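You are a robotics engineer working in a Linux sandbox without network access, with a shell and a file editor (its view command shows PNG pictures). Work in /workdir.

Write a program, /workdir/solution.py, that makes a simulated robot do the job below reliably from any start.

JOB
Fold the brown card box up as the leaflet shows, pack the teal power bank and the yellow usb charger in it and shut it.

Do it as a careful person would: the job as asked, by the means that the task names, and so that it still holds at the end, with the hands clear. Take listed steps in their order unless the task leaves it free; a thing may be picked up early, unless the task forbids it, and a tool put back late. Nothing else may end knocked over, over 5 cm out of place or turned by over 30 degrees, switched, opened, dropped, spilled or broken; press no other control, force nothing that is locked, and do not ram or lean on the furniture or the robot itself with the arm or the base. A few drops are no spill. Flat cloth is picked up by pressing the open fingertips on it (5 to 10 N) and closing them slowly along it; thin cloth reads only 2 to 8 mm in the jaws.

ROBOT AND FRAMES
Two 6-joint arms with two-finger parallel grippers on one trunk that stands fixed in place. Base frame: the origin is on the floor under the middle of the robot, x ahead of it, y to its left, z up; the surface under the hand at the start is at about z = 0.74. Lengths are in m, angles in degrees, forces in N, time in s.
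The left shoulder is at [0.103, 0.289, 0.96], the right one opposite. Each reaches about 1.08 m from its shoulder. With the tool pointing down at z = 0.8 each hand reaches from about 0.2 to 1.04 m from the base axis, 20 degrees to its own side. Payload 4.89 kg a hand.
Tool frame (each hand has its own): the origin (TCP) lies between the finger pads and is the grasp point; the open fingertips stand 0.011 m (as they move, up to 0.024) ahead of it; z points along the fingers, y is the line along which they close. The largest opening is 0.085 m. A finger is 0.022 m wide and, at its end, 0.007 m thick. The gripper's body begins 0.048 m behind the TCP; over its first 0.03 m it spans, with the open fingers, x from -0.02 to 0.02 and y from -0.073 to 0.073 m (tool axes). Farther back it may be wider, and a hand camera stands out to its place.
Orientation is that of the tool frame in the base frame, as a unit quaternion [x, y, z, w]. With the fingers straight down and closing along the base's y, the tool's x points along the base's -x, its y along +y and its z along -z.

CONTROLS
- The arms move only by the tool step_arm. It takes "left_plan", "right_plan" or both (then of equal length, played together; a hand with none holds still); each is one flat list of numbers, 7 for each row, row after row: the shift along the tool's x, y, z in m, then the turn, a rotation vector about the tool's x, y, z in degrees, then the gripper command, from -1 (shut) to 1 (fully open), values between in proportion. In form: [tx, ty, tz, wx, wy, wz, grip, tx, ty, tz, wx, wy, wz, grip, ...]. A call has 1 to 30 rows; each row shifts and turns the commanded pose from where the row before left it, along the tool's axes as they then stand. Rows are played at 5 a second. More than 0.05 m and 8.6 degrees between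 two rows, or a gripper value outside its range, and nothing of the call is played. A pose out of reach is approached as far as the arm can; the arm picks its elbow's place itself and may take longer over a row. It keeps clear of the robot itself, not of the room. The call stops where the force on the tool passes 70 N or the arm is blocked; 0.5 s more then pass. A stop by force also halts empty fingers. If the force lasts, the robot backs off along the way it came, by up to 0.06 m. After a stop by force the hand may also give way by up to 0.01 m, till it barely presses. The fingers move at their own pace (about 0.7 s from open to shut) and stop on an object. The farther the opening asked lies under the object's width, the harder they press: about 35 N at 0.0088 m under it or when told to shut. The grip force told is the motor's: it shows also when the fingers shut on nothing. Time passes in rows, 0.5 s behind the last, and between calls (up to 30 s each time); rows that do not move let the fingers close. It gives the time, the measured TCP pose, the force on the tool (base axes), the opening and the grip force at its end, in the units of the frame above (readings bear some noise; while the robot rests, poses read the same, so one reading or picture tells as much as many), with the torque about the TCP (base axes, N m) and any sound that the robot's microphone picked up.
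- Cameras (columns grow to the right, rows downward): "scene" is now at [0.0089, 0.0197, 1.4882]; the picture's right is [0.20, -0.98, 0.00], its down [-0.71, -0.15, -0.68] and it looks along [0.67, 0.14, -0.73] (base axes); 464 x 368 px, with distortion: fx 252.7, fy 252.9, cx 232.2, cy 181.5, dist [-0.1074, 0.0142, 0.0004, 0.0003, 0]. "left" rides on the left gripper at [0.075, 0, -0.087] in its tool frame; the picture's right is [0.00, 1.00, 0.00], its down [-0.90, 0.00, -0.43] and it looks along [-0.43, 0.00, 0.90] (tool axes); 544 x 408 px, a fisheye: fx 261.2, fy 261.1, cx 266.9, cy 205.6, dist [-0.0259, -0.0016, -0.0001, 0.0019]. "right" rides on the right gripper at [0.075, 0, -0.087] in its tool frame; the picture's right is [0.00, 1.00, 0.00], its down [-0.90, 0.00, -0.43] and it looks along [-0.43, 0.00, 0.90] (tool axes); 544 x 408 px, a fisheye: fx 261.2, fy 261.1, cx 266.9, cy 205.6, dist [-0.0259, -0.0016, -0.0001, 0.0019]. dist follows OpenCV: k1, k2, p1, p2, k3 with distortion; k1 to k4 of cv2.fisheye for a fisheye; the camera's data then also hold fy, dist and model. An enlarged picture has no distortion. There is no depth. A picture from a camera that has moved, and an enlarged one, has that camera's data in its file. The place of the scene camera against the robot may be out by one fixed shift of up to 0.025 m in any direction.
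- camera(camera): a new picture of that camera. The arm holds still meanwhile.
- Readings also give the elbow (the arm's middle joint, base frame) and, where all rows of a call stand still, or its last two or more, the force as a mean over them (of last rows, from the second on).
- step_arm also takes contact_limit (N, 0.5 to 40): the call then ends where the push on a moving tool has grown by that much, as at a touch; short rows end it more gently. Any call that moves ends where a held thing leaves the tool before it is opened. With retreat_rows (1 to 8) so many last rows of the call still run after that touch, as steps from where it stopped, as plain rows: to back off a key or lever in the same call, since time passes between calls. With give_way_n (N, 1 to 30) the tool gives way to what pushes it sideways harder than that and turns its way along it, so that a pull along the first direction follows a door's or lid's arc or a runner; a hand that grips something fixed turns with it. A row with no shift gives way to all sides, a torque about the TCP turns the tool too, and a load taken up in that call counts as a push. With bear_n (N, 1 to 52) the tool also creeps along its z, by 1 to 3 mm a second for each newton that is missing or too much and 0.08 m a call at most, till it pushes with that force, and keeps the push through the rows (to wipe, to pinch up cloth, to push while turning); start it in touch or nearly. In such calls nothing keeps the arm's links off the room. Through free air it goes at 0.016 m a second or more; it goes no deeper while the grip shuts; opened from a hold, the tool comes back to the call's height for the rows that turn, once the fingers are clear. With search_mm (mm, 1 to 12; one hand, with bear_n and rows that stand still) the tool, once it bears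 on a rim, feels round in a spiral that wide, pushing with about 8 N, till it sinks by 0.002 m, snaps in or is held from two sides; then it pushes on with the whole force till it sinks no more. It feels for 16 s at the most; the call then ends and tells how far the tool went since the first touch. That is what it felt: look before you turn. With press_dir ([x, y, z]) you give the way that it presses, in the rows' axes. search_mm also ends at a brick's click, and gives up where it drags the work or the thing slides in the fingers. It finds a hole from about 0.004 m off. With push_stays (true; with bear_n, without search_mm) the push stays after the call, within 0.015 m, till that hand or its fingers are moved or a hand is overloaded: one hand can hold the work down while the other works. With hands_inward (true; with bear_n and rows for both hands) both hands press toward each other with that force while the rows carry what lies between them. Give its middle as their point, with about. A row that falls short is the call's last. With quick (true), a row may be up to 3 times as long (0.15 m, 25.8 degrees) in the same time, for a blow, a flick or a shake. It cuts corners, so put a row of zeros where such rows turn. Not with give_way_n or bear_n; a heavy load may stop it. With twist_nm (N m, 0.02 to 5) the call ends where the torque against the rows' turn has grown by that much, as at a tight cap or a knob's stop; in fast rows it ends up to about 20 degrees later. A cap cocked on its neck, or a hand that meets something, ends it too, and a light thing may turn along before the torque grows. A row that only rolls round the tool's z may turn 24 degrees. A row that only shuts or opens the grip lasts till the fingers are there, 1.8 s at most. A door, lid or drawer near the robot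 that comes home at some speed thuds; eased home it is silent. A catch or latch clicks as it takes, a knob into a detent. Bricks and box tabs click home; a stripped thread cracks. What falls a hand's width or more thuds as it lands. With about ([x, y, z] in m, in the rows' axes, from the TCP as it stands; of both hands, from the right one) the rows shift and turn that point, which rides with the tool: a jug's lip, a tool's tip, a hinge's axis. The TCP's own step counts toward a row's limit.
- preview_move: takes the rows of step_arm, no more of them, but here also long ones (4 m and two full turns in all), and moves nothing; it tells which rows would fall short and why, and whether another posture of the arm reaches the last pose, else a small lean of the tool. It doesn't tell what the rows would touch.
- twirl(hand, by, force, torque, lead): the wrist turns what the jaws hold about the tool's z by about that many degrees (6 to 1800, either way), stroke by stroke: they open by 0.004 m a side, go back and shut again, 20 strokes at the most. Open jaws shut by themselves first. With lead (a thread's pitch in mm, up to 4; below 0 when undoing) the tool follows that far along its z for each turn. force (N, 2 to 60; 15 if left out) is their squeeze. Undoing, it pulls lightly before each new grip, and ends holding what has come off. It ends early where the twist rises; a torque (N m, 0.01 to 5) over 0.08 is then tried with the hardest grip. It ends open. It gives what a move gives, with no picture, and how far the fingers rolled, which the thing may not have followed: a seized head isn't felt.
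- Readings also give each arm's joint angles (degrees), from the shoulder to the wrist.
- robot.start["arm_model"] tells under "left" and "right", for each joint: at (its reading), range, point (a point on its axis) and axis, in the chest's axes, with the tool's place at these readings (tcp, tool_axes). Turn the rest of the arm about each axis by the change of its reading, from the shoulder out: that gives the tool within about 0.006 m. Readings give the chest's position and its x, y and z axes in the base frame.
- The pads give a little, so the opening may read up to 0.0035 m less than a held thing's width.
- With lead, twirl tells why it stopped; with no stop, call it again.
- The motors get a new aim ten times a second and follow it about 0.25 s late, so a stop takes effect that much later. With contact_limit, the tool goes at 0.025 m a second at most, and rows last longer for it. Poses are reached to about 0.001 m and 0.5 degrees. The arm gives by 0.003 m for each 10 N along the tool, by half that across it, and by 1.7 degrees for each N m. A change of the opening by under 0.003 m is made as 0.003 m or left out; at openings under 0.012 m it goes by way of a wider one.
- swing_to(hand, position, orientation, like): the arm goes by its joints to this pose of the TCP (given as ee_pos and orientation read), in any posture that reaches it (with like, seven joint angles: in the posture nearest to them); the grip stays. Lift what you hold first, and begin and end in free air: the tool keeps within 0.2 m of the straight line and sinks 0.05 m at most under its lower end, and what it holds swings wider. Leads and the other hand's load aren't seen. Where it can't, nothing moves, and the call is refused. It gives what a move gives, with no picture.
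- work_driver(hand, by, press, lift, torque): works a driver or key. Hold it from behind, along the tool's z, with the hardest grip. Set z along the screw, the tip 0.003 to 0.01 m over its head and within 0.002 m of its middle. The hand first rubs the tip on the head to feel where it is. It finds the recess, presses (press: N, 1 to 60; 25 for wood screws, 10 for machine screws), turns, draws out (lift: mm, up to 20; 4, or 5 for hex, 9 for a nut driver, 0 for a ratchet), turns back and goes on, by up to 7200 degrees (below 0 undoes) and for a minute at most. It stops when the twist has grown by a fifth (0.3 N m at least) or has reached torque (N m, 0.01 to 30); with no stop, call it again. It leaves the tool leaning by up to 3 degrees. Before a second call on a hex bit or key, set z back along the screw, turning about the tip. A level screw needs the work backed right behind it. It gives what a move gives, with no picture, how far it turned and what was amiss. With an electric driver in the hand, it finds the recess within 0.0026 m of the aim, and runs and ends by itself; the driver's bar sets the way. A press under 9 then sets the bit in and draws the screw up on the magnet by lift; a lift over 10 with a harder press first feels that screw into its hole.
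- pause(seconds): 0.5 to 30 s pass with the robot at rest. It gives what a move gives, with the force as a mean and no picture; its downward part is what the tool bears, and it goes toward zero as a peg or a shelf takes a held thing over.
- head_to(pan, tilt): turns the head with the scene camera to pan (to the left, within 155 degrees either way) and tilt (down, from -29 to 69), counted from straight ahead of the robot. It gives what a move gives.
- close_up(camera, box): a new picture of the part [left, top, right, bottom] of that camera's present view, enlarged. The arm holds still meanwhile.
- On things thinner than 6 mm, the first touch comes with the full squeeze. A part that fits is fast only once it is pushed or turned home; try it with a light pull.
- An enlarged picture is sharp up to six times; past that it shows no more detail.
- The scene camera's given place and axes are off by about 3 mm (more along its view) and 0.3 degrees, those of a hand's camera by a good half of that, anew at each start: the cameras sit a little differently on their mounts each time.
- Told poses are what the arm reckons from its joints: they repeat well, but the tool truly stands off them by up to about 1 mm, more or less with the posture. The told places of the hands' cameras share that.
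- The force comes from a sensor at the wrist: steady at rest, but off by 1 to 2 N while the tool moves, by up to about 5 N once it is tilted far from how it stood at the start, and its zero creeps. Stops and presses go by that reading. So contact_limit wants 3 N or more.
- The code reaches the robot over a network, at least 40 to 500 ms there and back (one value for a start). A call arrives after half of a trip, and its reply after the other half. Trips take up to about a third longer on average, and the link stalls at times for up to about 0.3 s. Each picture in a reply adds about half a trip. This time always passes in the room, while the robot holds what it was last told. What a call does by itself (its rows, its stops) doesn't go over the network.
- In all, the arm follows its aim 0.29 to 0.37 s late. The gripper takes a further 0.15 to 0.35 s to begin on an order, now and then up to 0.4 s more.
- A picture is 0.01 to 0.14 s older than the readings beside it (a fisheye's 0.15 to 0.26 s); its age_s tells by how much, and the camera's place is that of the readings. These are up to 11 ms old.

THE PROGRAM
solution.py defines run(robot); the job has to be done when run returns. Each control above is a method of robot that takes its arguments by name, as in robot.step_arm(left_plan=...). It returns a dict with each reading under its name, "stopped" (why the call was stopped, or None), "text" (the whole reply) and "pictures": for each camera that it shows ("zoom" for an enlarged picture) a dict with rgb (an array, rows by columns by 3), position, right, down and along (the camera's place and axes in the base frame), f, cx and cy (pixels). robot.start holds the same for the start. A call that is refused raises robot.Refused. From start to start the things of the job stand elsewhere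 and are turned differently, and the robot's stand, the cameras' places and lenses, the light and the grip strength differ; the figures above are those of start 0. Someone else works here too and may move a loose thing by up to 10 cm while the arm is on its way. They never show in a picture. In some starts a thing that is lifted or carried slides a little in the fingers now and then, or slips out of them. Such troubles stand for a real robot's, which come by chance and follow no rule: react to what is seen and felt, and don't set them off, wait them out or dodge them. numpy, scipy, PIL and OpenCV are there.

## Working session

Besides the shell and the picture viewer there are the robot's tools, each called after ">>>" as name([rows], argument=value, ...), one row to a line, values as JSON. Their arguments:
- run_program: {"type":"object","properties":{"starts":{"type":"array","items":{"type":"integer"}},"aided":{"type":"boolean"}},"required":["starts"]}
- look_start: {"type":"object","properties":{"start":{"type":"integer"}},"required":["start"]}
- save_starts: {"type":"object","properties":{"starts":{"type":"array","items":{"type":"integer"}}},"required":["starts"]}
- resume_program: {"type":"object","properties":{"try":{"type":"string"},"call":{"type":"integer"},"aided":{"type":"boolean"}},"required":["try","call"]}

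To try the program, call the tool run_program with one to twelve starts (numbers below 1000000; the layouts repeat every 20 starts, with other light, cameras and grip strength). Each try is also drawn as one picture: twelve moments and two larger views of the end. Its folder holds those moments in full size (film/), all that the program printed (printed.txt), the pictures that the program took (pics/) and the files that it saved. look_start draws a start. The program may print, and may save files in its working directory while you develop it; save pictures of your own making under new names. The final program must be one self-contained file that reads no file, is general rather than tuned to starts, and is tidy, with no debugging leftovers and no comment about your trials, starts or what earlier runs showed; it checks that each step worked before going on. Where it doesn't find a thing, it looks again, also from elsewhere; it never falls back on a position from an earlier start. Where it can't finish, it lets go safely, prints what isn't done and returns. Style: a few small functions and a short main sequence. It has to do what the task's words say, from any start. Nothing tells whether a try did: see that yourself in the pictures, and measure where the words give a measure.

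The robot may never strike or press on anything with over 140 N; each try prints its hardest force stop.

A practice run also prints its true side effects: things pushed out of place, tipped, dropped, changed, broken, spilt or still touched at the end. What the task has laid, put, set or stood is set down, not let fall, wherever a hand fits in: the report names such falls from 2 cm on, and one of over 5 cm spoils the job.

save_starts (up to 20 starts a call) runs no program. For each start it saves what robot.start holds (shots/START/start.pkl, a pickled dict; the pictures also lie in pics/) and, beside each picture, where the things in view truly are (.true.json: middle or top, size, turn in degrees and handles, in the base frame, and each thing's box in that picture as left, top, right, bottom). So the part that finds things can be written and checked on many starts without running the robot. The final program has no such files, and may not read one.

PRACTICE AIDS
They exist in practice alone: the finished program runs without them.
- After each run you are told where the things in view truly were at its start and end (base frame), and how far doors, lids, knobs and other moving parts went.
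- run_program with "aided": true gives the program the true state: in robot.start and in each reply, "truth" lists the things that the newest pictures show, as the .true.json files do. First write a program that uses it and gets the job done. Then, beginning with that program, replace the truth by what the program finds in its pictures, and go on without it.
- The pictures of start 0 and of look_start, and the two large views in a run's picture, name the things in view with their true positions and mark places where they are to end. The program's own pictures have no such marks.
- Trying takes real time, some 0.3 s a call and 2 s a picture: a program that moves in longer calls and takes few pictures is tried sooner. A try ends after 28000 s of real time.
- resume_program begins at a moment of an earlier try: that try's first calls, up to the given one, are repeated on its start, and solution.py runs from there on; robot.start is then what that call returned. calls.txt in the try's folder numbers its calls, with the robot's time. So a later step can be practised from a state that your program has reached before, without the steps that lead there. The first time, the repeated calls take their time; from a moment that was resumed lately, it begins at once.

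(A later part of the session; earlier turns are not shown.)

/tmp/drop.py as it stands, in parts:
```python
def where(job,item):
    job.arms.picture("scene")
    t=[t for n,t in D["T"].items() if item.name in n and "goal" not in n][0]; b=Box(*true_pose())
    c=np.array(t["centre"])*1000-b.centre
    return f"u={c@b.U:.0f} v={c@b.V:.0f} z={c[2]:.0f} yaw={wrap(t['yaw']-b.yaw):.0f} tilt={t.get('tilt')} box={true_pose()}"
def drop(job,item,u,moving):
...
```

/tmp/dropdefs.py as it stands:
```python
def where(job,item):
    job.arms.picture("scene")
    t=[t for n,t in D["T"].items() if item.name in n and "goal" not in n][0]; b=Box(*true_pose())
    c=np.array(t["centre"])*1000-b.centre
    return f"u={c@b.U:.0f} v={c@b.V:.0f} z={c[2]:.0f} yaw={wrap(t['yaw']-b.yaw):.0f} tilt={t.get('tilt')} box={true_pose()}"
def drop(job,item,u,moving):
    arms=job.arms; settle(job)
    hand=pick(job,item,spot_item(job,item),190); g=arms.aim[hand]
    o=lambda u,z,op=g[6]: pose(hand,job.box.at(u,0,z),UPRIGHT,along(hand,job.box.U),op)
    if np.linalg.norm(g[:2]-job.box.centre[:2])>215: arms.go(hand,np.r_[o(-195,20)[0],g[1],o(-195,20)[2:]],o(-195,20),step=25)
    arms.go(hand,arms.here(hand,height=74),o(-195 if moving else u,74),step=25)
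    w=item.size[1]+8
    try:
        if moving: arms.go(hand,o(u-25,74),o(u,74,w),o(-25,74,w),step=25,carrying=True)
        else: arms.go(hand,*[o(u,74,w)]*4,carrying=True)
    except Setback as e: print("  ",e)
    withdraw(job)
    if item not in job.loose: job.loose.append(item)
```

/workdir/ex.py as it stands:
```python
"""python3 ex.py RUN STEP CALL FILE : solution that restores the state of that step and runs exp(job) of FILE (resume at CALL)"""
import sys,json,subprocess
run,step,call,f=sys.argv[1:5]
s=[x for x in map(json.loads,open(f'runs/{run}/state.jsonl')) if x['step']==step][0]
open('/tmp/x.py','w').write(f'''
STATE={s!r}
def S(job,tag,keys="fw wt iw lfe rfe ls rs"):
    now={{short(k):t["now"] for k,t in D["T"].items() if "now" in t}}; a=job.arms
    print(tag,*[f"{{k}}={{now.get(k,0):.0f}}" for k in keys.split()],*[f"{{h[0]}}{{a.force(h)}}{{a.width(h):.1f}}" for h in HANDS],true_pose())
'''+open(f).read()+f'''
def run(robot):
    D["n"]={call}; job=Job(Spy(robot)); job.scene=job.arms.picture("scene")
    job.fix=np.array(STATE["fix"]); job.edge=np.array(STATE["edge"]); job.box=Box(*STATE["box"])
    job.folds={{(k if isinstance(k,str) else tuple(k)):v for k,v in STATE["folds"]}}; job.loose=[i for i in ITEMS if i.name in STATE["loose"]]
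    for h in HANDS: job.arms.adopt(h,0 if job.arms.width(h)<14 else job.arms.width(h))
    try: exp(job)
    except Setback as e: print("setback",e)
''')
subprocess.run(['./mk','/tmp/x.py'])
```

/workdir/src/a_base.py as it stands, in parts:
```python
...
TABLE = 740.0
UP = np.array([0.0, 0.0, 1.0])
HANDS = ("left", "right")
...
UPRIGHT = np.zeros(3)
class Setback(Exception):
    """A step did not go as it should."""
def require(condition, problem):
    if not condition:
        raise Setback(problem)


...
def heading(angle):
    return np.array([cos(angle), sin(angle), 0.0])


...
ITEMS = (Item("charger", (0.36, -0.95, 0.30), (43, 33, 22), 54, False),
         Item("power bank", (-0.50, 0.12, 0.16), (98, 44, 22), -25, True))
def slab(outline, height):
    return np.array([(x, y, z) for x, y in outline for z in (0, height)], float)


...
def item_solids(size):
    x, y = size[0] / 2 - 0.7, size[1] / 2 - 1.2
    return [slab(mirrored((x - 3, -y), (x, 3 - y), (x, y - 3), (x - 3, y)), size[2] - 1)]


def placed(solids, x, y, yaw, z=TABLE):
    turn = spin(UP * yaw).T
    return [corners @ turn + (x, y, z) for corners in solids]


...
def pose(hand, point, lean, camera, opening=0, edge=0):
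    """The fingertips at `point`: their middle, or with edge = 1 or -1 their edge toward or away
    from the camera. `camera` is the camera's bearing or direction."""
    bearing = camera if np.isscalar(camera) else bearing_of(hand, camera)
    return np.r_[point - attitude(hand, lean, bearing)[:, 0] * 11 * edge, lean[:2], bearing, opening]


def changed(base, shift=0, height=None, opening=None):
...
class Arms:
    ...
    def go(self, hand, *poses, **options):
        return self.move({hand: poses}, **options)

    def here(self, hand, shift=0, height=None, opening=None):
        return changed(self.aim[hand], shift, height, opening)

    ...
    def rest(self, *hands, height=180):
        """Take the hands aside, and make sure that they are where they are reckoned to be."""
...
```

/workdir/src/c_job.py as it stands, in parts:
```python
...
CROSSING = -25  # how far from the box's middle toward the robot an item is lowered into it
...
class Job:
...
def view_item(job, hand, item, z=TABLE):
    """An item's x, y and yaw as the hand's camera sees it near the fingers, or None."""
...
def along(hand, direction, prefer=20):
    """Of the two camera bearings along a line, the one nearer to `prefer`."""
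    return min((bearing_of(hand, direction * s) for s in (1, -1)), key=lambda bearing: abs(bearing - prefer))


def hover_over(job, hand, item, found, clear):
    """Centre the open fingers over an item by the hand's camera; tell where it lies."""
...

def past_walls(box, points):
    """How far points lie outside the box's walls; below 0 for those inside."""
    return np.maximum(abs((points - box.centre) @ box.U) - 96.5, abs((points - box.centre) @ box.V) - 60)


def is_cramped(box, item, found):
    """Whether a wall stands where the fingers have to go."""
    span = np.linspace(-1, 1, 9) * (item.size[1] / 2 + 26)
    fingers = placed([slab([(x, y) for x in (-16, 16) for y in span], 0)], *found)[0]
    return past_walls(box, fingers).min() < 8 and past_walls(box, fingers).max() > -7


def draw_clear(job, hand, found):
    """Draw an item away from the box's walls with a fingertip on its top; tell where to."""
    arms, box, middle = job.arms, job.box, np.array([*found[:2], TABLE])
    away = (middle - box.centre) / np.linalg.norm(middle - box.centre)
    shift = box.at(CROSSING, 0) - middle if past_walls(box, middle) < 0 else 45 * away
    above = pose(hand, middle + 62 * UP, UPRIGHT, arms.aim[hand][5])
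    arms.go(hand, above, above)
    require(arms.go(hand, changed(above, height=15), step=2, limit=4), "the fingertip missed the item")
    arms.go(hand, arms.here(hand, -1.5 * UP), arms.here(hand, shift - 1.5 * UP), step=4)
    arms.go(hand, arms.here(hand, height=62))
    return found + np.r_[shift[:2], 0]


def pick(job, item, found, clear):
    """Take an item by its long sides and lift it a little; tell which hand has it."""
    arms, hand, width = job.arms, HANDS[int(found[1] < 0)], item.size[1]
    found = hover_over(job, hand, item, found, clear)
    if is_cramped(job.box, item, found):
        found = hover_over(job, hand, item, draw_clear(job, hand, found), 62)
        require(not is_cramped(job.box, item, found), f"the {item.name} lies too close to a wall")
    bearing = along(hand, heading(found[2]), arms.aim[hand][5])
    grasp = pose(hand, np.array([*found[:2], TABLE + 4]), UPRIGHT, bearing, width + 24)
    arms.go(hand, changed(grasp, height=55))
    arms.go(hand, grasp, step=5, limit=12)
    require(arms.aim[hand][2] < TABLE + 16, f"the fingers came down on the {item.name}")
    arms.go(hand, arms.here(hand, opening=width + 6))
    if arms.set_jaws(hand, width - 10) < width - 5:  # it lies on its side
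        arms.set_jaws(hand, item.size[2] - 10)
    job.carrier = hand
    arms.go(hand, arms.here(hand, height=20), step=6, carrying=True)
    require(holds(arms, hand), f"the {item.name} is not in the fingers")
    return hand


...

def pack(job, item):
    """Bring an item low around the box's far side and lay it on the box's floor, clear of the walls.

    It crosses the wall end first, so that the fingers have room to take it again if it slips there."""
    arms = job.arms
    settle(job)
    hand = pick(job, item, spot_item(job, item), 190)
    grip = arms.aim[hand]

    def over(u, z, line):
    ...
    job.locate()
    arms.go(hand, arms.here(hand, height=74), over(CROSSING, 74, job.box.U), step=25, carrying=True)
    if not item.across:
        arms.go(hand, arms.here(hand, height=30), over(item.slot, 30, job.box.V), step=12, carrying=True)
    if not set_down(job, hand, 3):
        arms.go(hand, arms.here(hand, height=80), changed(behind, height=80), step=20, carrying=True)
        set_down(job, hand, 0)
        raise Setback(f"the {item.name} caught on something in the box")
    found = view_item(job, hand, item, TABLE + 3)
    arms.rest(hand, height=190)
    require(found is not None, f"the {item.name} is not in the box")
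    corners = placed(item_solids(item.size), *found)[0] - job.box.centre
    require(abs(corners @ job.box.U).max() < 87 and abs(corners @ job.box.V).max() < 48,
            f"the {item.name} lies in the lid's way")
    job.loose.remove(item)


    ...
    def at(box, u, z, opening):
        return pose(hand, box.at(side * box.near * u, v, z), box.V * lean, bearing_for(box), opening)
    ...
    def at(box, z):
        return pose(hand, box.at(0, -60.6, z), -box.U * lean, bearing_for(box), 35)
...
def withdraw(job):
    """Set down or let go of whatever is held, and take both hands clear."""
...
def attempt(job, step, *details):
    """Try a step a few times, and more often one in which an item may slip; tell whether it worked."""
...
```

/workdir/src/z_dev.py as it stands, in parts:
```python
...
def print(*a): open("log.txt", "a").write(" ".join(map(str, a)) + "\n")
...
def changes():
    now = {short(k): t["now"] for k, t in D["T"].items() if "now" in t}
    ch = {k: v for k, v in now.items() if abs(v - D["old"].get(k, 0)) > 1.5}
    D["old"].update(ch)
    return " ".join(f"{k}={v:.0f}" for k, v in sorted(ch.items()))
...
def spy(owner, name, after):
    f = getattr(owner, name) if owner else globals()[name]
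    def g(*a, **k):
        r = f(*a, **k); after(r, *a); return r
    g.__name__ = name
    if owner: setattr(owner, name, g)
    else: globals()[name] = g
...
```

```bash
cd /workdir && n=$(wc -l < runs/041_start28/full.txt); ./fl 041_start28 374 395 "bw l lf llw rlw" L | cut -c1-210; grep -a "\[96[0-9]\]\|^95[0-9]\|^96[0-9]" runs/047_start28/errs.txt; tail -8 runs/047_start28/errs.txt; tail -4 runs/041_start28/errs.txt
```

```text
374 step [392. 53. 180.] bw=91 l=55 lf=70 llw=92 rlw=94 [390.3 95. 849.9][ 0.3 -0.6 0.5]74.5
375 step [392. 54. 180.] bw=91 l=60 lf=70 llw=92 rlw=94 [390.7 108.1 832.1][ 0.3 -1.5 1.9]74.8
376 step [392. 54. 180.] bw=91 l=60 lf=70 llw=92 rlw=94 [390.7 108.1 832.1][-0.1 -1.4 1.9]74.8
377 step [392. 55. 180.] bw=91 l=59 lf=70 llw=92 rlw=94 [390.8 108.2 832.2][-0.1 -0.8 2.1]74.8
378 step [392. 57. 180.] bw=91 l=64 lf=70 llw=92 rlw=94 [391.3 106.7 843.1][ 0. -0.5 1.9]74.8
379 step [392. 63. 179.] bw=90 l=63 lf=73 llw=92 rlw=94 [391. 91.9 848.1][-1.2 1. 2. ]44.5
380 step [392. 59. 179.] bw=86 l=70 lf=94 llw=92 rlw=94 [390.9 92. 844.3][-0.2 3. 2.3]33.9
381 step [392. 59. 179.] bw=85 l=72 lf=106 llw=92 rlw=94 [390.8 92.8 842.4][-0.1 3.4 2.6]31.6
382 step [392. 59. 179.] bw=85 l=74 lf=111 llw=92 rlw=94 [391.1 95.2 838.3][-0.2 4.6 2.4]29.7
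383 step [392. 59. 179.] bw=86 l=78 lf=114 llw=92 rlw=94 [391. 97.7 830.9][0.7 4. 2.1]29.7
384 step [392. 58. 179.] bw=86 l=81 lf=112 llw=92 rlw=94 [391. 101. 823.4][-0.1 3.4 2. ]29.1
385 step [392. 58. 179.] bw=86 l=84 lf=110 llw=92 rlw=94 [390.9 102.9 817. ][0.6 3.6 1.2]29.1
386 step [392. 59. 179.] bw=86 l=84 lf=92 llw=92 rlw=94 [390.9 95.1 825.7][-0.3 0.7 1.3]35.3
387 step [392. 59. 179.] bw=86 l=84 lf=92 llw=92 rlw=94 [391. 95.1 825.7][-0.3 0.2 1. ]35.3
388 step [392. 59. 179.] bw=87 l=87 lf=91 llw=92 rlw=94 [391.4 91.8 822.7][-0.3 0.1 2.2]35.6
389 step [392. 59. 179.] bw=87 l=93 lf=87 llw=91 rlw=94 [391.3 91.7 815. ][0.1 0.4 2.2]35.3
390 paus [392. 59. 179.] bw=87 l=93 lf=87 llw=91 rlw=94 [391.3 91.7 815. ][-0.1 0.6 1.7]35.3
391 step [392. 59. 179.] bw=87 l=93 lf=87 llw=91 rlw=94 [391.1 89.5 828.9][-1. 0.2 0.6]35.3
392 step [392. 59. 179.] bw=87 l=93 lf=87 llw=91 rlw=94 [390.8 91.3 847.5][-0.8 0.4 0.5]70.3
393 step [392. 59. 179.] bw=87 l=93 lf=87 llw=91 rlw=94 [449.3 409.6 943.7][-0.2 0.3 1. ]0.0
394 paus [392. 59. 179.] bw=87 l=93 lf=87 llw=91 rlw=94 [449.3 409.4 943.7][-0.3 0.4 0.9]0.0
395 clos [392. 59. 179.] bw=87 l=93 lf=87 llw=91 rlw=94
955 [ 378.4   51.1 -179.7] [-3.6 -1.9 -0.7] 0.99
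967 [ 378.9   51.3 -179.7] [-3.1 -1.7 -0.7] 0.99
968 [ 378.9   51.2 -179.7] [-3.1 -1.8 -0.7] 0.99
1005 [381.1  56.8 179.4] [-1.9 -2.2 -0.6] 0.94
1006 [380.2  56.7 179.5] [-2.8 -2.3 -0.5] 0.94
1008 [380.9  56.8 179.4] [-2.1 -2.2 -0.6] 0.94
1036 [380.5  61.5 178.8] [-1.5 -2.5 -1.2] 0.95
1043 [380.1  61.5 178.8] [-1.9 -2.5 -1.2] 0.95
1044 [380.3  61.5 178.9] [-1.7 -2.5 -1.1] 0.95
1046 [380.9  61.3 178.8] [-1.1 -2.7 -1.2] 0.94
1073 [380.3  63.6 179.5] [-1.7 -2.4 -0.5] 1.00
366 [389.9  52.  179.5] [-2.1 -1.  -0.5] 0.99
367 [389.9  52.  179.5] [-2.1 -1.  -0.5] 0.99
369 [389.9  52.  179.5] [-2.1 -1.  -0.5] 0.99
396 [390.1  56.8 179.3] [-1.9 -2.2  0.3] 1.00
```

```bash
cd /workdir && python3 - <<'P'
import json,numpy as np
last=None
for l in open('runs/047_start28/truth.jsonl'):
    d=json.loads(l)
    if d['n']<660: continue
    T=d['T']; b=np.array(T['bcb']['centre'])*1000; c=np.array(T['yuc']['centre'])*1000; p=np.array(T['tpb']['centre'])*1000
    row=(tuple((c-b).round()*(-1,-1,1)),T['yuc']['yaw'],tuple((p-b).round()*(-1,-1,1)),T['tpb'].get('tilt'))
    if row!=last: print(d['n'],d['call'],'box',b[:2],'charger u,v,z',np.array(row[0]),row[1],'bank',np.array(row[2]),row[3])
    last=row
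P
```

```text
663 close_up box [389.  53.] charger u,v,z [-10.   5.  29.] 2.0 bank [-207. -331.   10.] 0
671 camera box [388.  53.] charger u,v,z [56. -9. 13.] -90.0 bank [-208. -331.   10.] 0
692 camera box [385.  53.] charger u,v,z [55. -9. 13.] -90.0 bank [-132.    3.   36.] 35
703 camera box [385.  53.] charger u,v,z [56. -9. 13.] -90.0 bank [-136.   -2.   35.] 32
706 camera box [385.  53.] charger u,v,z [56. -9. 13.] -90.0 bank [-154.   -1.   10.] 0
715 close_up box [385.  53.] charger u,v,z [56. -9. 13.] -90.0 bank [-154.   -0.   27.] 0
722 camera box [385.  53.] charger u,v,z [56. -9. 13.] -90.0 bank [-20.   2.  13.] 0
742 camera box [385.  53.] charger u,v,z [56. -9. 13.] -90.0 bank [-53.   5.  35.] 28
758 camera box [385.  53.] charger u,v,z [71. -9. 13.] -90.0 bank [ 2.  2. 13.] 0
767 close_up box [385.  54.] charger u,v,z [71. -8. 13.] -90.0 bank [ 2.  2. 30.] 0
774 camera box [385.  53.] charger u,v,z [71. -9. 13.] -90.0 bank [-22.   2.  13.] 0
794 camera box [385.  53.] charger u,v,z [70. -9. 13.] -90.0 bank [-58.   1.  36.] 30
809 camera box [385.  53.] charger u,v,z [75. -9. 13.] -91.0 bank [ 5.  1. 13.] 0
818 close_up box [385.  53.] charger u,v,z [75. -9. 13.] -91.0 bank [ 5. -0. 29.] 0
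825 camera box [385.  53.] charger u,v,z [75. -9. 13.] -91.0 bank [-23.   2.  13.] 0
848 camera box [384.  53.] charger u,v,z [74. -9. 13.] -91.0 bank [-132.    3.   36.] 35
859 camera box [384.  54.] charger u,v,z [74. -8. 13.] -91.0 bank [-135.   -0.   35.] 32
862 camera box [384.  54.] charger u,v,z [74. -8. 13.] -91.0 bank [-154.   -0.   10.] 0
871 close_up box [384.  54.] charger u,v,z [74. -8. 13.] -91.0 bank [-154.    2.   27.] 0
878 camera box [384.  54.] charger u,v,z [74. -8. 13.] -91.0 bank [-21.   3.  13.] 0
900 camera box [382.  53.] charger u,v,z [73. -9. 13.] -91.0 bank [-161.   26.   10.] 0
914 close_up box [382.  53.] charger u,v,z [73. -9. 13.] -91.0 bank [-161.   26.   27.] 0
921 camera box [382.  53.] charger u,v,z [73. -9. 13.] -91.0 bank [-25.   2.  13.] 0
941 camera box [382.  53.] charger u,v,z [ 73. -10.  13.] -91.0 bank [-22.   1.  13.] 0
955 close_up box [382.  53.] charger u,v,z [ 73. -10.  13.] -91.0 bank [-22.   1.  29.] 0
962 camera box [382.  53.] charger u,v,z [ 73. -10.  13.] -91.0 bank [-22.   2.  13.] 0
997 close_up box [383.  59.] charger u,v,z [ 73. -11.  13.] -91.0 bank [-22.   1.  13.] 0
1035 close_up box [382.  64.] charger u,v,z [ 69. -11.  13.] -90.0 bank [-22.   1.  13.] 0
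```

```bash
cd /workdir && grep -a "\[9[3-6][0-9]\]" runs/047_start28/log.txt | cut -c1-170; ./fl 047_start28 932 964 "bw" L | cut -c1-120
```

```text
   [933] picked power bank 44.0
[941] t=1703 pack power bank | [ 382.   53. -179.] 
   [954] picked power bank 44.0
   [955] locate err [-3.6 -1.9 -0.7] agree 0.99 moved 1
   [956] in hand [('tpb', array([-0., -0., 10.]), -179.0, 0)]
   [960] set True [('tpb', array([  1.,  -0., -61.]), -180.0, 0)]
[964] t=1733 shut | [ 382.   53. -179.] 
932 step [ 382. 53. -179.] bw=44 [407.3 51.4 767.9][-0.8 1.2 2.6]44.0
933 step [ 382. 53. -179.] bw=44 [407. 52. 783.5][-0.4 0.5 -0.6]44.0
934 step [ 382. 53. -179.] bw=44 [403.8 51.9 838.3][-0.3 0.1 -0.4]44.0
935 step [ 382. 53. -179.] bw=44 [404.1 51.9 835.4][-0.6 0.3 1. ]52.4
936 step [ 382. 53. -179.] bw=44 [404.3 51.8 830.2][-1. 0.2 1. ]72.5
937 step [ 382. 53. -179.] bw=44 [403.7 52. 855.1][-0.9 0.3 0.4]72.5
938 step [ 382. 53. -179.] bw=44 [403.8 52. 855.1][-0.5 0. 0.5]72.5
939 step [ 382. 53. -179.] bw=44 [449.8 409.6 944.5][-0.7 0.1 1.5]0.0
940 step [ 382. 53. -179.] bw=44 [450.3 409.6 944.6][-0.5 0.2 1.4]0.0
941 came [ 382. 53. -179.] bw=44
942 clos [ 382. 53. -179.] bw=44
943 came [ 382. 53. -179.] bw=44
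944 step [ 382. 53. -179.] bw=44 [411.5 50.8 818.9][-0.1 0. 1.4]68.9
945 paus [ 382. 53. -179.] bw=44 [411.5 51. 819.1][-0.3 0.6 1.4]68.9
946 came [ 382. 53. -179.] bw=44
947 step [ 382. 53. -179.] bw=44 [403.4 52.4 819. ][0.1 0.2 0.8]68.9
948 paus [ 382. 53. -179.] bw=44 [403.4 52.4 819. ][-0.2 0.2 1.2]68.9
949 came [ 382. 53. -179.] bw=44
950 step [ 382. 53. -179.] bw=44 [404.5 52.4 812.9][-0.5 0.5 1.2]68.9
951 step [ 382. 53. -179.] bw=44 [403.9 52. 761.5][-0.3 0.2 1.6]68.9
952 step [ 382. 53. -179.] bw=44 [403.8 52.3 766. ][-0.6 0.5 1. ]49.6
953 step [ 382. 53. -179.] bw=44 [403.9 52.4 767.8][-0.6 0.1 0.7]44.0
954 step [ 382. 53. -179.] bw=44 [403.7 52.5 783.9][-1.1 -0.1 -0.7]44.0
955 clos [ 382. 53. -179.] bw=44
956 step [ 382. 53. -179.] bw=44 [403.1 51.1 837.7][-0.4 0.5 -0.6]44.0
957 step [ 382. 53. -179.] bw=44 [403.5 50.9 779.2][-1.2 0.2 -0.2]44.0
958 step [ 382. 53. -179.] bw=44 [403.5 51. 770. ][-0.8 0.5 -0.2]44.0
959 step [ 382. 53. -179.] bw=44 [403.4 50.8 767.7][-0.6 0.2 1.2]52.4
960 step [ 382. 53. -179.] bw=44 [402.9 51.1 836.5][-0.4 -0.2 0.3]52.4
961 paus [ 382. 53. -179.] bw=44 [403. 51. 836.4][-0.7 0.6 0.1]52.4
962 came [ 382. 53. -179.] bw=44
963 step [ 382. 53. -179.] bw=44 [450. 409.6 945.4][-1.1 -0.6 1. ]0.0
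964 came [ 382. 53. -179.] bw=44
```

```bash
cd /workdir && python3 - <<'P'
s=open('src/c_job.py').read()
a=s.index('def past_walls(box, points):'); b=s.index('    bearing = along(hand, heading(found[2]), arms.aim[hand][5])\n    grasp')
s=s[:a]+'''def past_walls(box, points):
    """How far points lie outside the box's walls; below 0 for those inside."""
    offsets = points[..., :2] - box.centre[:2]
    return np.maximum(abs(offsets @ box.U[:2]) - 96.5, abs(offsets @ box.V[:2]) - 60)


def is_cramped(box, item, found):
    """Whether a wall stands where the fingers have to go."""
    span = np.linspace(-1, 1, 9) * (item.size[1] / 2 + 26)
    past = past_walls(box, placed([slab([(x, y) for x in (-16, 16) for y in span], 0)], *found)[0])
    return past.min() < 8 and past.max() > -7


def draw(arms, hand, found, way):
    """Draw an item a short way over its ground with a fingertip on its top; tell where to."""
    shift = np.r_[way[:2], 0] * 35 / max(35, np.linalg.norm(way[:2]))
    above = pose(hand, np.array([*found[:2], TABLE + 62]), UPRIGHT, arms.aim[hand][5])
    arms.go(hand, above, above)
    require(arms.go(hand, changed(above, height=15), step=2, limit=4), "the fingertip missed the item")
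    arms.go(hand, arms.here(hand, -1.5 * UP), arms.here(hand, shift - 1.5 * UP), step=4)
    arms.go(hand, arms.here(hand, height=62))
    return found + shift


def pick(job, item, found, clear):
    """Take an item by its long sides and lift it a little; tell which hand has it."""
    arms, box, hand, width = job.arms, job.box, HANDS[int(found[1] < 0)], item.size[1]
    found = hover_over(job, hand, item, found, clear)
    if is_cramped(box, item, found):
        way = box.at(CROSSING, 0) - found if past_walls(box, found) < 0 else found - box.centre
        found = hover_over(job, hand, item, draw(arms, hand, found, way), 62)
        require(not is_cramped(box, item, found), f"the {item.name} lies too close to a wall")
'''+s[b:]

a=s.index('    found = view_item(job, hand, item, TABLE + 3)\n    arms.rest(hand, height=190)'); b=s.index('    job.loose.remove(item)')
s=s[:a]+'''    for packed in ITEMS[:ITEMS.index(item) + 1]:
        keep_clear(job, hand, packed)
    arms.rest(hand, height=190)
'''+s[b:]
s=s.replace('''def pack(job, item):
''','''def keep_clear(job, hand, item):
    """See that a packed item lies clear of the lid's wings and flap; if not, draw it to its place."""
    box = job.box
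    for _ in range(3):
        found = view_item(job, hand, item, TABLE + 3)
        require(found is not None and past_walls(box, found) < 0, f"the {item.name} is not in the box")
        corners = placed(item_solids(item.size), *found)[0] - box.centre
        if abs(corners @ box.U).max() < 85 and abs(corners @ box.V).max() < 48:
            return
        draw(job.arms, hand, found, box.at(item.slot, 0) - found)
    raise Setback(f"the {item.name} lies in the lid's way")


def pack(job, item):
''')
open('src/c_job.py','w').write(s)
P
cat /tmp/dropdefs.py > /tmp/drop.py; cat >> /tmp/drop.py <<'E'
spy(None,"draw",lambda r,arms,hand,found,way: print("   drew",found,r))
def exp(job):
    c,p=ITEMS
    for item,cases in ((c,((-100,0),(-85,0),(-95,1))),(p,((-92,0),(-68,0),(-100,1),(-60,1)))):
        for u,moving in cases:
            for k in range(4):
                try: drop(job,item,u,moving); break
                except Setback as e: print("  in drop:",e); withdraw(job)
            print("DROP",item.name,u,moving,where(job,item))
            ok=attempt(job,pack,item)
            print("RESULT",ok,where(job,item),"| charger",where(job,c))
            if not ok: return
    hand="left"; found=hover_over(job,hand,c,job.box.at(54,0)*(1,1,0)+(0,0,90),190)
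    draw(job.arms,hand,found,job.box.U*21); job.arms.rest(hand,height=190); print("SHOVED",where(job,c))
    job.loose.append(p); print(attempt(job,pack,p),where(job,p),"| charger",where(job,c))
    print("shut",attempt(job,shut),changes())
E
python3 ex.py 041_start28 pack 321 /tmp/drop.py && sed -n '/^def hover_over/,/^def holds/p;/^def keep_clear/,/^# -----/p' src/c_job.py
```

```text
def hover_over(job, hand, item, found, clear):
    """Centre the open fingers over an item by the hand's camera; tell where it lies."""
    arms = job.arms
    for look in range(5):
        bearing = along(hand, heading(found[2]), arms.aim[hand][5] if look else 20)
        hover = pose(hand, np.array([*found[:2], TABLE + 62]), UPRIGHT, bearing, item.size[1] + 24)
        arms.travel({hand: hover}, 62 if look else clear)
        aimed, found = found, view_item(job, hand, item)
        require(found is not None, f"the {item.name} is no longer there")
        if np.linalg.norm(found[:2] - aimed[:2]) < 8 and abs(sin(found[2] - aimed[2])) < 0.15:
            break
    return found


def past_walls(box, points):
    """How far points lie outside the box's walls; below 0 for those inside."""
    offsets = points[..., :2] - box.centre[:2]
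    return np.maximum(abs(offsets @ box.U[:2]) - 96.5, abs(offsets @ box.V[:2]) - 60)


def is_cramped(box, item, found):
    """Whether a wall stands where the fingers have to go."""
    span = np.linspace(-1, 1, 9) * (item.size[1] / 2 + 26)
    past = past_walls(box, placed([slab([(x, y) for x in (-16, 16) for y in span], 0)], *found)[0])
    return past.min() < 8 and past.max() > -7


def draw(arms, hand, found, way):
    """Draw an item a short way over its ground with a fingertip on its top; tell where to."""
    shift = np.r_[way[:2], 0] * 35 / max(35, np.linalg.norm(way[:2]))
    above = pose(hand, np.array([*found[:2], TABLE + 62]), UPRIGHT, arms.aim[hand][5])
    arms.go(hand, above, above)
    require(arms.go(hand, changed(above, height=15), step=2, limit=4), "the fingertip missed the item")
    arms.go(hand, arms.here(hand, -1.5 * UP), arms.here(hand, shift - 1.5 * UP), step=4)
    arms.go(hand, arms.here(hand, height=62))
    return found + shift


def pick(job, item, found, clear):
    """Take an item by its long sides and lift it a little; tell which hand has it."""
    arms, box, hand, width = job.arms, job.box, HANDS[int(found[1] < 0)], item.size[1]
    found = hover_over(job, hand, item, found, clear)
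    if is_cramped(box, item, found):
        way = box.at(CROSSING, 0) - found if past_walls(box, found) < 0 else found - box.centre
        found = hover_over(job, hand, item, draw(arms, hand, found, way), 62)
        require(not is_cramped(box, item, found), f"the {item.name} lies too close to a wall")
    bearing = along(hand, heading(found[2]), arms.aim[hand][5])
    grasp = pose(hand, np.array([*found[:2], TABLE + 4]), UPRIGHT, bearing, width + 24)
    arms.go(hand, changed(grasp, height=55))
    arms.go(hand, grasp, step=5, limit=12)
    require(arms.aim[hand][2] < TABLE + 16, f"the fingers came down on the {item.name}")
    arms.go(hand, arms.here(hand, opening=width + 6))
    if arms.set_jaws(hand, width - 10) < width - 5:  # it lies on its side
        arms.set_jaws(hand, item.size[2] - 10)
    job.carrier = hand
    arms.go(hand, arms.here(hand, height=20), step=6, carrying=True)
    require(holds(arms, hand), f"the {item.name} is not in the fingers")
    return hand


def holds(arms, hand):
def keep_clear(job, hand, item):
    """See that a packed item lies clear of the lid's wings and flap; if not, draw it to its place."""
    box = job.box
    for _ in range(3):
        found = view_item(job, hand, item, TABLE + 3)
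        require(found is not None and past_walls(box, found) < 0, f"the {item.name} is not in the box")
        corners = placed(item_solids(item.size), *found)[0] - box.centre
        if abs(corners @ box.U).max() < 85 and abs(corners @ box.V).max() < 48:
            return
        draw(job.arms, hand, found, box.at(item.slot, 0) - found)
    raise Setback(f"the {item.name} lies in the lid's way")


def pack(job, item):
    """Bring an item low around the box's far side and lay it on the box's floor, clear of the walls.

    It crosses the wall end first, so that the fingers have room to take it again if it slips there."""
    arms = job.arms
    settle(job)
    hand = pick(job, item, spot_item(job, item), 190)
    grip = arms.aim[hand]

    def over(u, z, line):
        return pose(hand, job.box.at(u, 0, z), UPRIGHT, along(hand, line), grip[6])
    behind = over(-195, 20, job.box.U)
    if np.linalg.norm(grip[:2] - job.box.centre[:2]) > 215:
        arms.go(hand, np.r_[behind[0], grip[1], behind[2:]], behind, step=25, carrying=True)
    job.locate()
    arms.go(hand, arms.here(hand, height=74), over(CROSSING, 74, job.box.U), step=25, carrying=True)
    if not item.across:
        arms.go(hand, arms.here(hand, height=30), over(item.slot, 30, job.box.V), step=12, carrying=True)
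    if not set_down(job, hand, 3):
        arms.go(hand, arms.here(hand, height=80), changed(behind, height=80), step=20, carrying=True)
        set_down(job, hand, 0)
        raise Setback(f"the {item.name} caught on something in the box")
    for packed in ITEMS[:ITEMS.index(item) + 1]:
        keep_clear(job, hand, packed)
    arms.rest(hand, height=190)
    job.loose.remove(item)


# ---------------------------------------------------------------- moving and holding the box
```

>>> resume_program(try="041_start28", call=321, aided=true)

```text
start 28: the program ran to its end; ended at 1656 s after 631 calls; force stops 0; side effects: none; picture: runs/048_start28/film.png
truly, at the start (base frame, m): brown card box middle [0.512, 0.03, 0.741], turned 146.0 degrees; teal power bank middle [0.478, 0.313, 0.751], turned -130.0 degrees; brown card box inside top [0.511, 0.028, 0.743], turned 146.0 degrees; yellow usb charger middle [0.595, -0.276, 0.751], turned -169.0 degrees; brown card box left lid wing middle [0.506, -0.173, 0.741], turned to 0.0 degrees (shut 90.0, open 0.0); brown card box left back ear middle [0.562, -0.108, 0.741], turned to 0.0 degrees (shut 90.0, open 0.0); brown card box lid flap middle [0.375, -0.174, 0.741], turned to 0.0 degrees (shut 90.0, open 0.0); brown card box lid middle [0.418, -0.11, 0.741], turned to -0.0 degrees (shut 90.0, open 0.0); brown card box left side middle [0.61, -0.037, 0.741], turned to 0.0 degrees (shut 90.0, open 0.0); brown card box back wall middle [0.463, -0.042, 0.741], turned to -0.0 degrees (shut 90.0, open 0.0); leaflet middle [0.85, -0.102, 0.873], turned -86.0 degrees; brown card box inner wall middle [0.589, 0.144, 0.741], turned to 0.0 degrees (shut 90.0, open 0.0); brown card box wall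 top middle [0.574, 0.123, 0.741], turned to -0.0 degrees (shut 90.0, open 0.0); brown card box left front ear middle [0.66, 0.037, 0.741], turned to -0.0 degrees (shut 90.0, open 0.0); brown card box right lid wing middle [0.326, -0.052, 0.741], turned to 0.0 degrees (shut 90.0, open 0.0); brown card box right front ear middle [0.463, 0.17, 0.741], turned to -0.0 degrees (shut 90.0, open 0.0)
truly, at the end (base frame, m): brown card box middle [0.39, 0.056, 0.741], turned 179.0 degrees; teal power bank middle [0.413, 0.053, 0.754], turned 179.0 degrees; brown card box inside top [0.39, 0.055, 0.743], turned 179.0 degrees; yellow usb charger middle [0.331, 0.062, 0.754], turned -91.0 degrees; brown card box wall top middle [0.39, 0.117, 0.787], turned to 88.0 degrees (shut 90.0, open 0.0); brown card box front wall middle [0.39, 0.121, 0.764], turned to 89.3 degrees (shut 90.0, open 0.0); brown card box inner wall middle [0.39, 0.113, 0.765], turned to 91.1 degrees (shut 90.0, open 0.0); brown card box lid flap middle [0.39, 0.109, 0.769], turned to 87.0 degrees (shut 90.0, open 0.0); brown card box lid middle [0.39, 0.049, 0.787], turned to 92.4 degrees (shut 90.0, open 0.0); brown card box left side middle [0.486, 0.055, 0.764], turned to 89.1 degrees (shut 90.0, open 0.0); brown card box left lid wing middle [0.481, 0.051, 0.77], turned to 91.5 degrees (shut 90.0, open 0.0); brown card box right lid wing middle [0.299, 0.053, 0.77], turned to 94.0 degrees (shut 90.0, open 0.0); brown card box right side middle [0.293, 0.057, 0.764], turned to 90.1 degrees (shut 90.0, open 0.0); brown card box left back ear middle [0.46, -0.005, 0.764], turned to 89.3 degrees (shut 90.0, open 0.0); brown card box back wall middle [0.389, -0.009, 0.764], turned to 87.2 degrees (shut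 90.0, open 0.0)
truly, parts that move: brown card box left lid wing turns from 90 (shut) to 0 (open) degrees: 0 at the start, 0 to 91.8 on the way, 91.5 at the end; brown card box left back ear turns from 90 (shut) to 0 (open) degrees: 0 at the start, 0 to 97.2 on the way, 89.3 at the end; brown card box lid flap turns from 90 (shut) to 0 (open) degrees: 0 at the start, 0 to 107.8 on the way, 87 at the end; brown card box lid turns from 90 (shut) to 0 (open) degrees: -0 at the start, -0 to 92.4 on the way, 92.4 at the end; brown card box left side turns from 90 (shut) to 0 (open) degrees: 0 at the start, 0 to 89.3 on the way, 89.1 at the end; brown card box back wall turns from 90 (shut) to 0 (open) degrees: -0 at the start, -0 to 90.8 on the way, 87.2 at the end; brown card box inner wall turns from 90 (shut) to 0 (open) degrees: 0 at the start, 0 to 93.4 on the way, 91.1 at the end; brown card box wall top turns from 90 (shut) to 0 (open) degrees: -0 at the start, -0 to 88 on the way, 88 at the end
```

```bash
cd /workdir && grep -av "force on the tool changed\|in hand\|\] set True\| t=.* pack" runs/048_start28/log.txt | sed 's/ box=\[[^]]*\]//g' | cut -c1-170
```

```text
   [322] bw=45 fw=89 iw=93 lbe=97 lf=70 llw=92 ls=89 rlw=94 rs=90 wt=86
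   [328] rbe=94
   [334] picked charger 32.800000000000004
DROP charger -100 0 u=-114 v=4 z=30 yaw=0 tilt=77
   [353] lfe=90
   drew [498.6  31.3  86.2] [533.   24.7  86.2]
   [369] picked charger 32.800000000000004
RESULT True u=56 v=-8 z=14 yaw=89 tilt=180 | charger u=56 v=-8 z=14 yaw=89 tilt=180
   drew [335.6  48.4  89. ] [370.5  49.9  89. ]
   [398] picked charger 32.800000000000004
DROP charger -85 0 u=-61 v=3 z=14 yaw=-180 tilt=180
   drew [ 464.3   50.7 -180.7] [ 429.3   51.3 -180.7]
   [425] picked charger 32.800000000000004
   [427] stopped in row 4 (left hand): the held thing left the tool; the commanded pose is now the measured one
Setback in pack: it slipped out of the fingers.
   [445] picked charger 33.300000000000004
RESULT True u=56 v=-9 z=14 yaw=89 tilt=180 | charger u=56 v=-9 z=14 yaw=89 tilt=180
   drew [335.1  49.7  90. ] [370.1  50.5  90. ]
   [474] picked charger 33.300000000000004
DROP charger -95 1 u=-48 v=7 z=14 yaw=161 tilt=180
   drew [449.7  42.4 159.7] [415.8  51.  159.7]
   [498] picked charger 32.800000000000004
RESULT True u=55 v=-11 z=14 yaw=90 tilt=180 | charger u=55 v=-11 z=14 yaw=90 tilt=180
   [520] picked power bank 44.0
DROP power bank -92 0 u=-54 v=1 z=36 yaw=0 tilt=29
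   [542] picked power bank 47.9
RESULT True u=-19 v=2 z=14 yaw=0 tilt=0 | charger u=55 v=-11 z=14 yaw=90 tilt=180
   [565] picked power bank 44.0
DROP power bank -68 0 u=-59 v=-1 z=37 yaw=0 tilt=31
   drew [458.1  51.4 354.1] [423.1  51.7 354.1]
Setback in pack: the power bank lies too close to a wall.
   drew [457.6  55.8 361.9] [422.7  52.5 361.9]
Setback in pack: the power bank lies too close to a wall.
   drew [452.   39.3 359. ] [418.6  49.8 359. ]
Setback in pack: the power bank lies too close to a wall.
   drew [452.4  40.2 359.6] [418.8  49.8 359.6]
Setback in pack: the power bank lies too close to a wall.
   drew [452.   40.1 359.3] [418.5  50.  359.3]
Setback in pack: the power bank lies too close to a wall.
   drew [452.5  38.4 357.5] [419.3  49.5 357.5]
Setback in pack: the power bank lies too close to a wall.
   drew [470.3  39.3 180.9] [436.1  46.5 180.9]
   [739] picked power bank 44.0
RESULT True u=-23 v=2 z=14 yaw=-1 tilt=0 | charger u=56 v=-11 z=14 yaw=89 tilt=180
   [762] picked power bank 44.0
DROP power bank -100 1 u=-162 v=-2 z=11 yaw=1 tilt=0
   [783] picked power bank 44.0
RESULT True u=-24 v=2 z=14 yaw=0 tilt=0 | charger u=55 v=-10 z=14 yaw=90 tilt=180
   [806] picked power bank 44.0
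DROP power bank -60 1 u=-59 v=-1 z=37 yaw=0 tilt=30
   drew [477.   54.2   1. ] [442.   52.3   1. ]
   [843] picked power bank 44.0
RESULT True u=-23 v=2 z=14 yaw=0 tilt=0 | charger u=54 v=-11 z=14 yaw=89 tilt=180
   drew [335.7  51.7  88. ] [314.7  52.   88. ]
SHOVED u=74 v=-12 z=14 yaw=89 tilt=180
   [875] picked power bank 44.0
   drew [316.4  57.2  88.9] [333.   51.9  88.9]
Setback in pack: the power bank is not in the box.
   [905] picked power bank 44.0
True u=-23 v=3 z=14 yaw=-1 tilt=0 | charger u=59 v=-6 z=14 yaw=89 tilt=180
[918] t=1587 shut | [390.  53. 180.] 
   [921] locate err [-3.4 -1.8 -0.7] agree 0.99 moved 0
   [945] bw=87 iw=91 l=92 lbe=89 lf=87 rbe=89 wt=88
   [952] measured ('lid', 90.0) 
shut True 
```

```bash
cd /workdir && python3 - <<'P'
import json,numpy as np,glob,re
from PIL import Image
last=None; cams=[]
for l in open('runs/048_start28/truth.jsonl'):
    d=json.loads(l)
    if d['call']=='camera' and d['k']['camera']!='scene' or 1: cams.append((d['n'],d['call'],d['k'].get('camera')))
    if not 570<d['n']<745: continue
    T=d['T']; b=np.array(T['bcb']['centre'])*1000; p=np.array(T['tpb']['centre'])*1000
    row=(tuple((p-b).round()*(-1,-1,1)),T['tpb']['yaw'],T['tpb'].get('tilt'))
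    if row!=last: print(d['n'],d['call'],'bank',np.array(row[0]),row[1:])
    last=row
pics=sorted(f for f in glob.glob('runs/048_start28/pics/*.png') if not f.split('/')[-1].startswith('000'))
pics=pics[-len(cams):]
print(len(pics),len(cams))
sel=[(n,f) for (n,c,k),f in zip(cams,pics) if k in('left','right') and (580<n<625 or 880<n<893)]
print([(n,f.split('/')[-1]) for n,f in sel])
sel=sel[:1]+sel[2:4]+sel[-3:]
S=Image.new('RGB',(408*3,306*2))
for i,(n,f) in enumerate(sel): S.paste(Image.open(f).convert('RGB').resize((408,306)),(408*(i%3),306*(i//3)))
S.save('/tmp/s.png')
P
```

```text
573 camera bank [-59.  -1.  36.] (180.0, 31)
617 camera bank [-54.  14.  35.] (180.0, 28)
661 camera bank [-53.  14.  35.] (180.0, 28)
731 camera bank [-17.   7.  13.] (-179.0, 0)
740 close_up bank [-17.   6.  30.] (-179.0, 0)
168 168
[(581, '625_zoom.png'), (588, '626_scene.png'), (591, '629_left.png'), (594, '632_left.png'), (597, '639_left.png'), (607, '648_left.png'), (610, '654_zoom.png'), (617, '655_scene.png'), (620, '658_left.png'), (883, '918_scene.png'), (889, '921_left.png'), (891, '927_zoom.png')]
```

View /tmp/s.png

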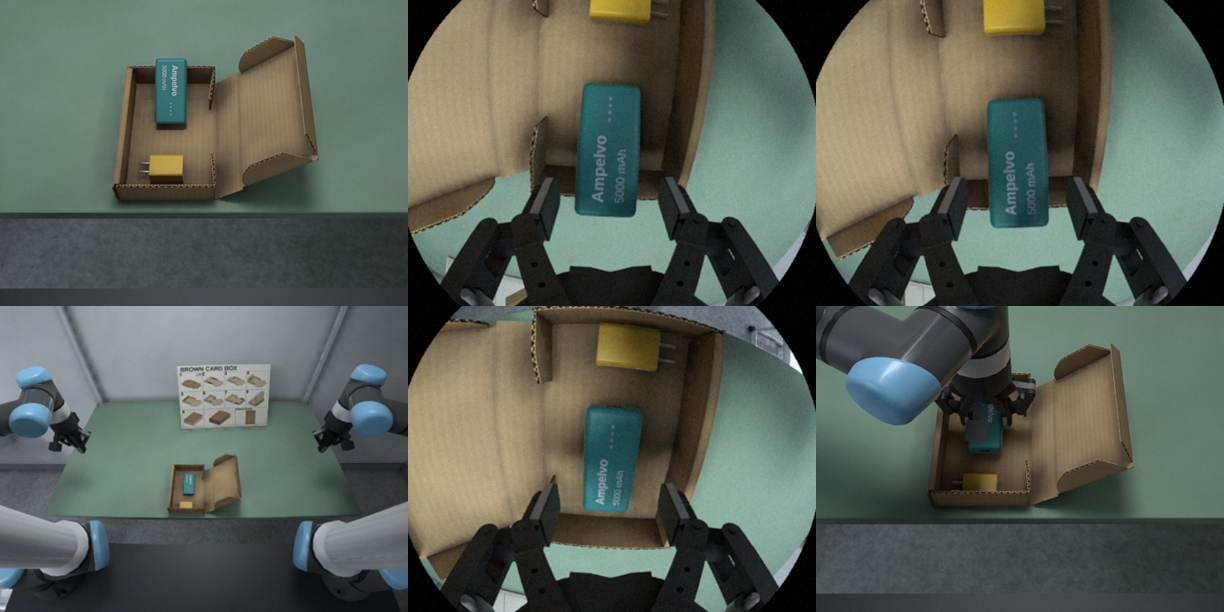

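```bash
cd /workdir && python3 - <<'P'
s=open('src/c_job.py').read()
s=s.replace('''    found = hover_over(job, hand, item, found, clear)
    if is_cramped(box, item, found):
        way = box.at(CROSSING, 0) - found if past_walls(box, found) < 0 else found - box.centre
        found = hover_over(job, hand, item, draw(arms, hand, found, way), 62)
        require(not is_cramped(box, item, found), f"the {item.name} lies too close to a wall")
    bearing = along(hand, heading(found[2]), arms.aim[hand][5])
    grasp = pose(hand, np.array([*found[:2], TABLE + 4]), UPRIGHT, bearing, width + 24)
''','''    found = hover_over(job, hand, item, found, clear)
    if is_cramped(box, item, found):
        way = box.at(CROSSING, 0) - found if past_walls(box, found) < 0 else found - box.centre
        found = hover_over(job, hand, item, draw(arms, hand, found, way), 62)
    bearing = along(hand, heading(found[2]), arms.aim[hand][5])
    opening = width + (13 if is_cramped(box, item, found) else 24)
    grasp = pose(hand, np.array([*found[:2], TABLE + 4]), UPRIGHT, bearing, opening)
''')
s=s.replace('''f"the fingers came down on the {item.name}")
    arms.go(hand, arms.here(hand, opening=width + 6))''','''f"the fingers do not get down beside the {item.name}")
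    arms.go(hand, arms.here(hand, opening=width + 6))''')
s=s.replace("for packed in ITEMS[:ITEMS.index(item) + 1]:","for packed in ITEMS[ITEMS.index(item)::-1]:")
open('src/c_job.py','w').write(s)
P
cat /tmp/dropdefs.py > /tmp/drop.py; cat >> /tmp/drop.py <<'E'
spy(None,"draw",lambda r,arms,hand,found,way: print("   drew",found,r))
def exp(job):
    c,p=ITEMS
    print(attempt(job,pack,c),where(job,c))
    for u,moving in ((-68,0),(-75,0),(-60,0),(-85,0),(-70,1),(-52,0)):
        for k in range(4):
            try: drop(job,p,u,moving); break
            except Setback as e: print("  in drop:",e); withdraw(job)
        print("DROP",u,moving,where(job,p))
        ok=attempt(job,pack,p)
        print("RESULT",ok,where(job,p),"| charger",where(job,c))
        if not ok: return
    hand="left"; found=hover_over(job,hand,c,job.box.at(54,0)*(1,1,0)+(0,0,90),190)
    draw(job.arms,hand,found,job.box.U*21); job.arms.rest(hand,height=190); print("SHOVED",where(job,c))
    job.loose.append(p); print(attempt(job,pack,p),where(job,p),"| charger",where(job,c))
    print("shut",attempt(job,shut),changes())
E
python3 ex.py 041_start28 pack 321 /tmp/drop.py
```

```text
(no output)
```

>>> resume_program(try="041_start28", call=321, aided=true)

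```text
start 28: the program ran to its end; ended at 1371 s after 432 calls; force stops 0; side effects: teal power bank was let fall 4 cm into its place; picture: runs/049_start28/film.png
truly, at the start (base frame, m): brown card box middle [0.512, 0.03, 0.741], turned 146.0 degrees; teal power bank middle [0.478, 0.313, 0.751], turned -130.0 degrees; brown card box inside top [0.511, 0.028, 0.743], turned 146.0 degrees; yellow usb charger middle [0.595, -0.276, 0.751], turned -169.0 degrees; brown card box left lid wing middle [0.506, -0.173, 0.741], turned to 0.0 degrees (shut 90.0, open 0.0); brown card box left back ear middle [0.562, -0.108, 0.741], turned to 0.0 degrees (shut 90.0, open 0.0); brown card box lid flap middle [0.375, -0.174, 0.741], turned to 0.0 degrees (shut 90.0, open 0.0); brown card box lid middle [0.418, -0.11, 0.741], turned to -0.0 degrees (shut 90.0, open 0.0); brown card box left side middle [0.61, -0.037, 0.741], turned to 0.0 degrees (shut 90.0, open 0.0); brown card box back wall middle [0.463, -0.042, 0.741], turned to -0.0 degrees (shut 90.0, open 0.0); leaflet middle [0.85, -0.102, 0.873], turned -86.0 degrees; brown card box inner wall middle [0.589, 0.144, 0.741], turned to 0.0 degrees (shut 90.0, open 0.0); brown card box wall top middle [0.574, 0.123, 0.741], turned to -0.0 degrees (shut 90.0, open 0.0); brown card box left front ear middle [0.66, 0.037, 0.741], turned to -0.0 degrees (shut 90.0, open 0.0); brown card box right lid wing middle [0.326, -0.052, 0.741], turned to 0.0 degrees (shut 90.0, open 0.0); brown card box right front ear middle [0.463, 0.17, 0.741], turned to -0.0 degrees (shut 90.0, open 0.0)
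truly, at the end (base frame, m): brown card box middle [0.396, 0.055, 0.741], turned 179.0 degrees; teal power bank middle [0.418, 0.052, 0.754], turned 178.0 degrees; brown card box inside top [0.396, 0.053, 0.743], turned 179.0 degrees; yellow usb charger middle [0.337, 0.062, 0.754], turned -94.0 degrees; brown card box wall top middle [0.397, 0.116, 0.787], turned to 88.5 degrees (shut 90.0, open 0.0); brown card box front wall middle [0.397, 0.119, 0.764], turned to 89.3 degrees (shut 90.0, open 0.0); brown card box inner wall middle [0.397, 0.112, 0.765], turned to 90.6 degrees (shut 90.0, open 0.0); brown card box lid flap middle [0.397, 0.108, 0.769], turned to 87.1 degrees (shut 90.0, open 0.0); brown card box lid middle [0.396, 0.048, 0.787], turned to 92.4 degrees (shut 90.0, open 0.0); brown card box left side middle [0.493, 0.053, 0.764], turned to 89.1 degrees (shut 90.0, open 0.0); brown card box left lid wing middle [0.487, 0.049, 0.77], turned to 91.4 degrees (shut 90.0, open 0.0); brown card box right lid wing middle [0.305, 0.053, 0.77], turned to 93.8 degrees (shut 90.0, open 0.0); brown card box right side middle [0.299, 0.057, 0.764], turned to 90.1 degrees (shut 90.0, open 0.0); brown card box back wall middle [0.394, -0.01, 0.764], turned to 87.2 degrees (shut 90.0, open 0.0)
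truly, parts that move: brown card box left lid wing turns from 90 (shut) to 0 (open) degrees: 0 at the start, 0 to 91.8 on the way, 91.4 at the end; brown card box left back ear turns from 90 (shut) to 0 (open) degrees: 0 at the start, 0 to 97.2 on the way, 89.3 at the end; brown card box lid flap turns from 90 (shut) to 0 (open) degrees: 0 at the start, 0 to 107.3 on the way, 87.1 at the end; brown card box lid turns from 90 (shut) to 0 (open) degrees: -0 at the start, -0 to 92.4 on the way, 92.4 at the end; brown card box left side turns from 90 (shut) to 0 (open) degrees: 0 at the start, 0 to 89.3 on the way, 89.1 at the end; brown card box back wall turns from 90 (shut) to 0 (open) degrees: -0 at the start, -0 to 90.8 on the way, 87.2 at the end; brown card box inner wall turns from 90 (shut) to 0 (open) degrees: 0 at the start, 0 to 93.4 on the way, 90.6 at the end; brown card box wall top turns from 90 (shut) to 0 (open) degrees: -0 at the start, -0 to 88.5 on the way, 88.5 at the end
```

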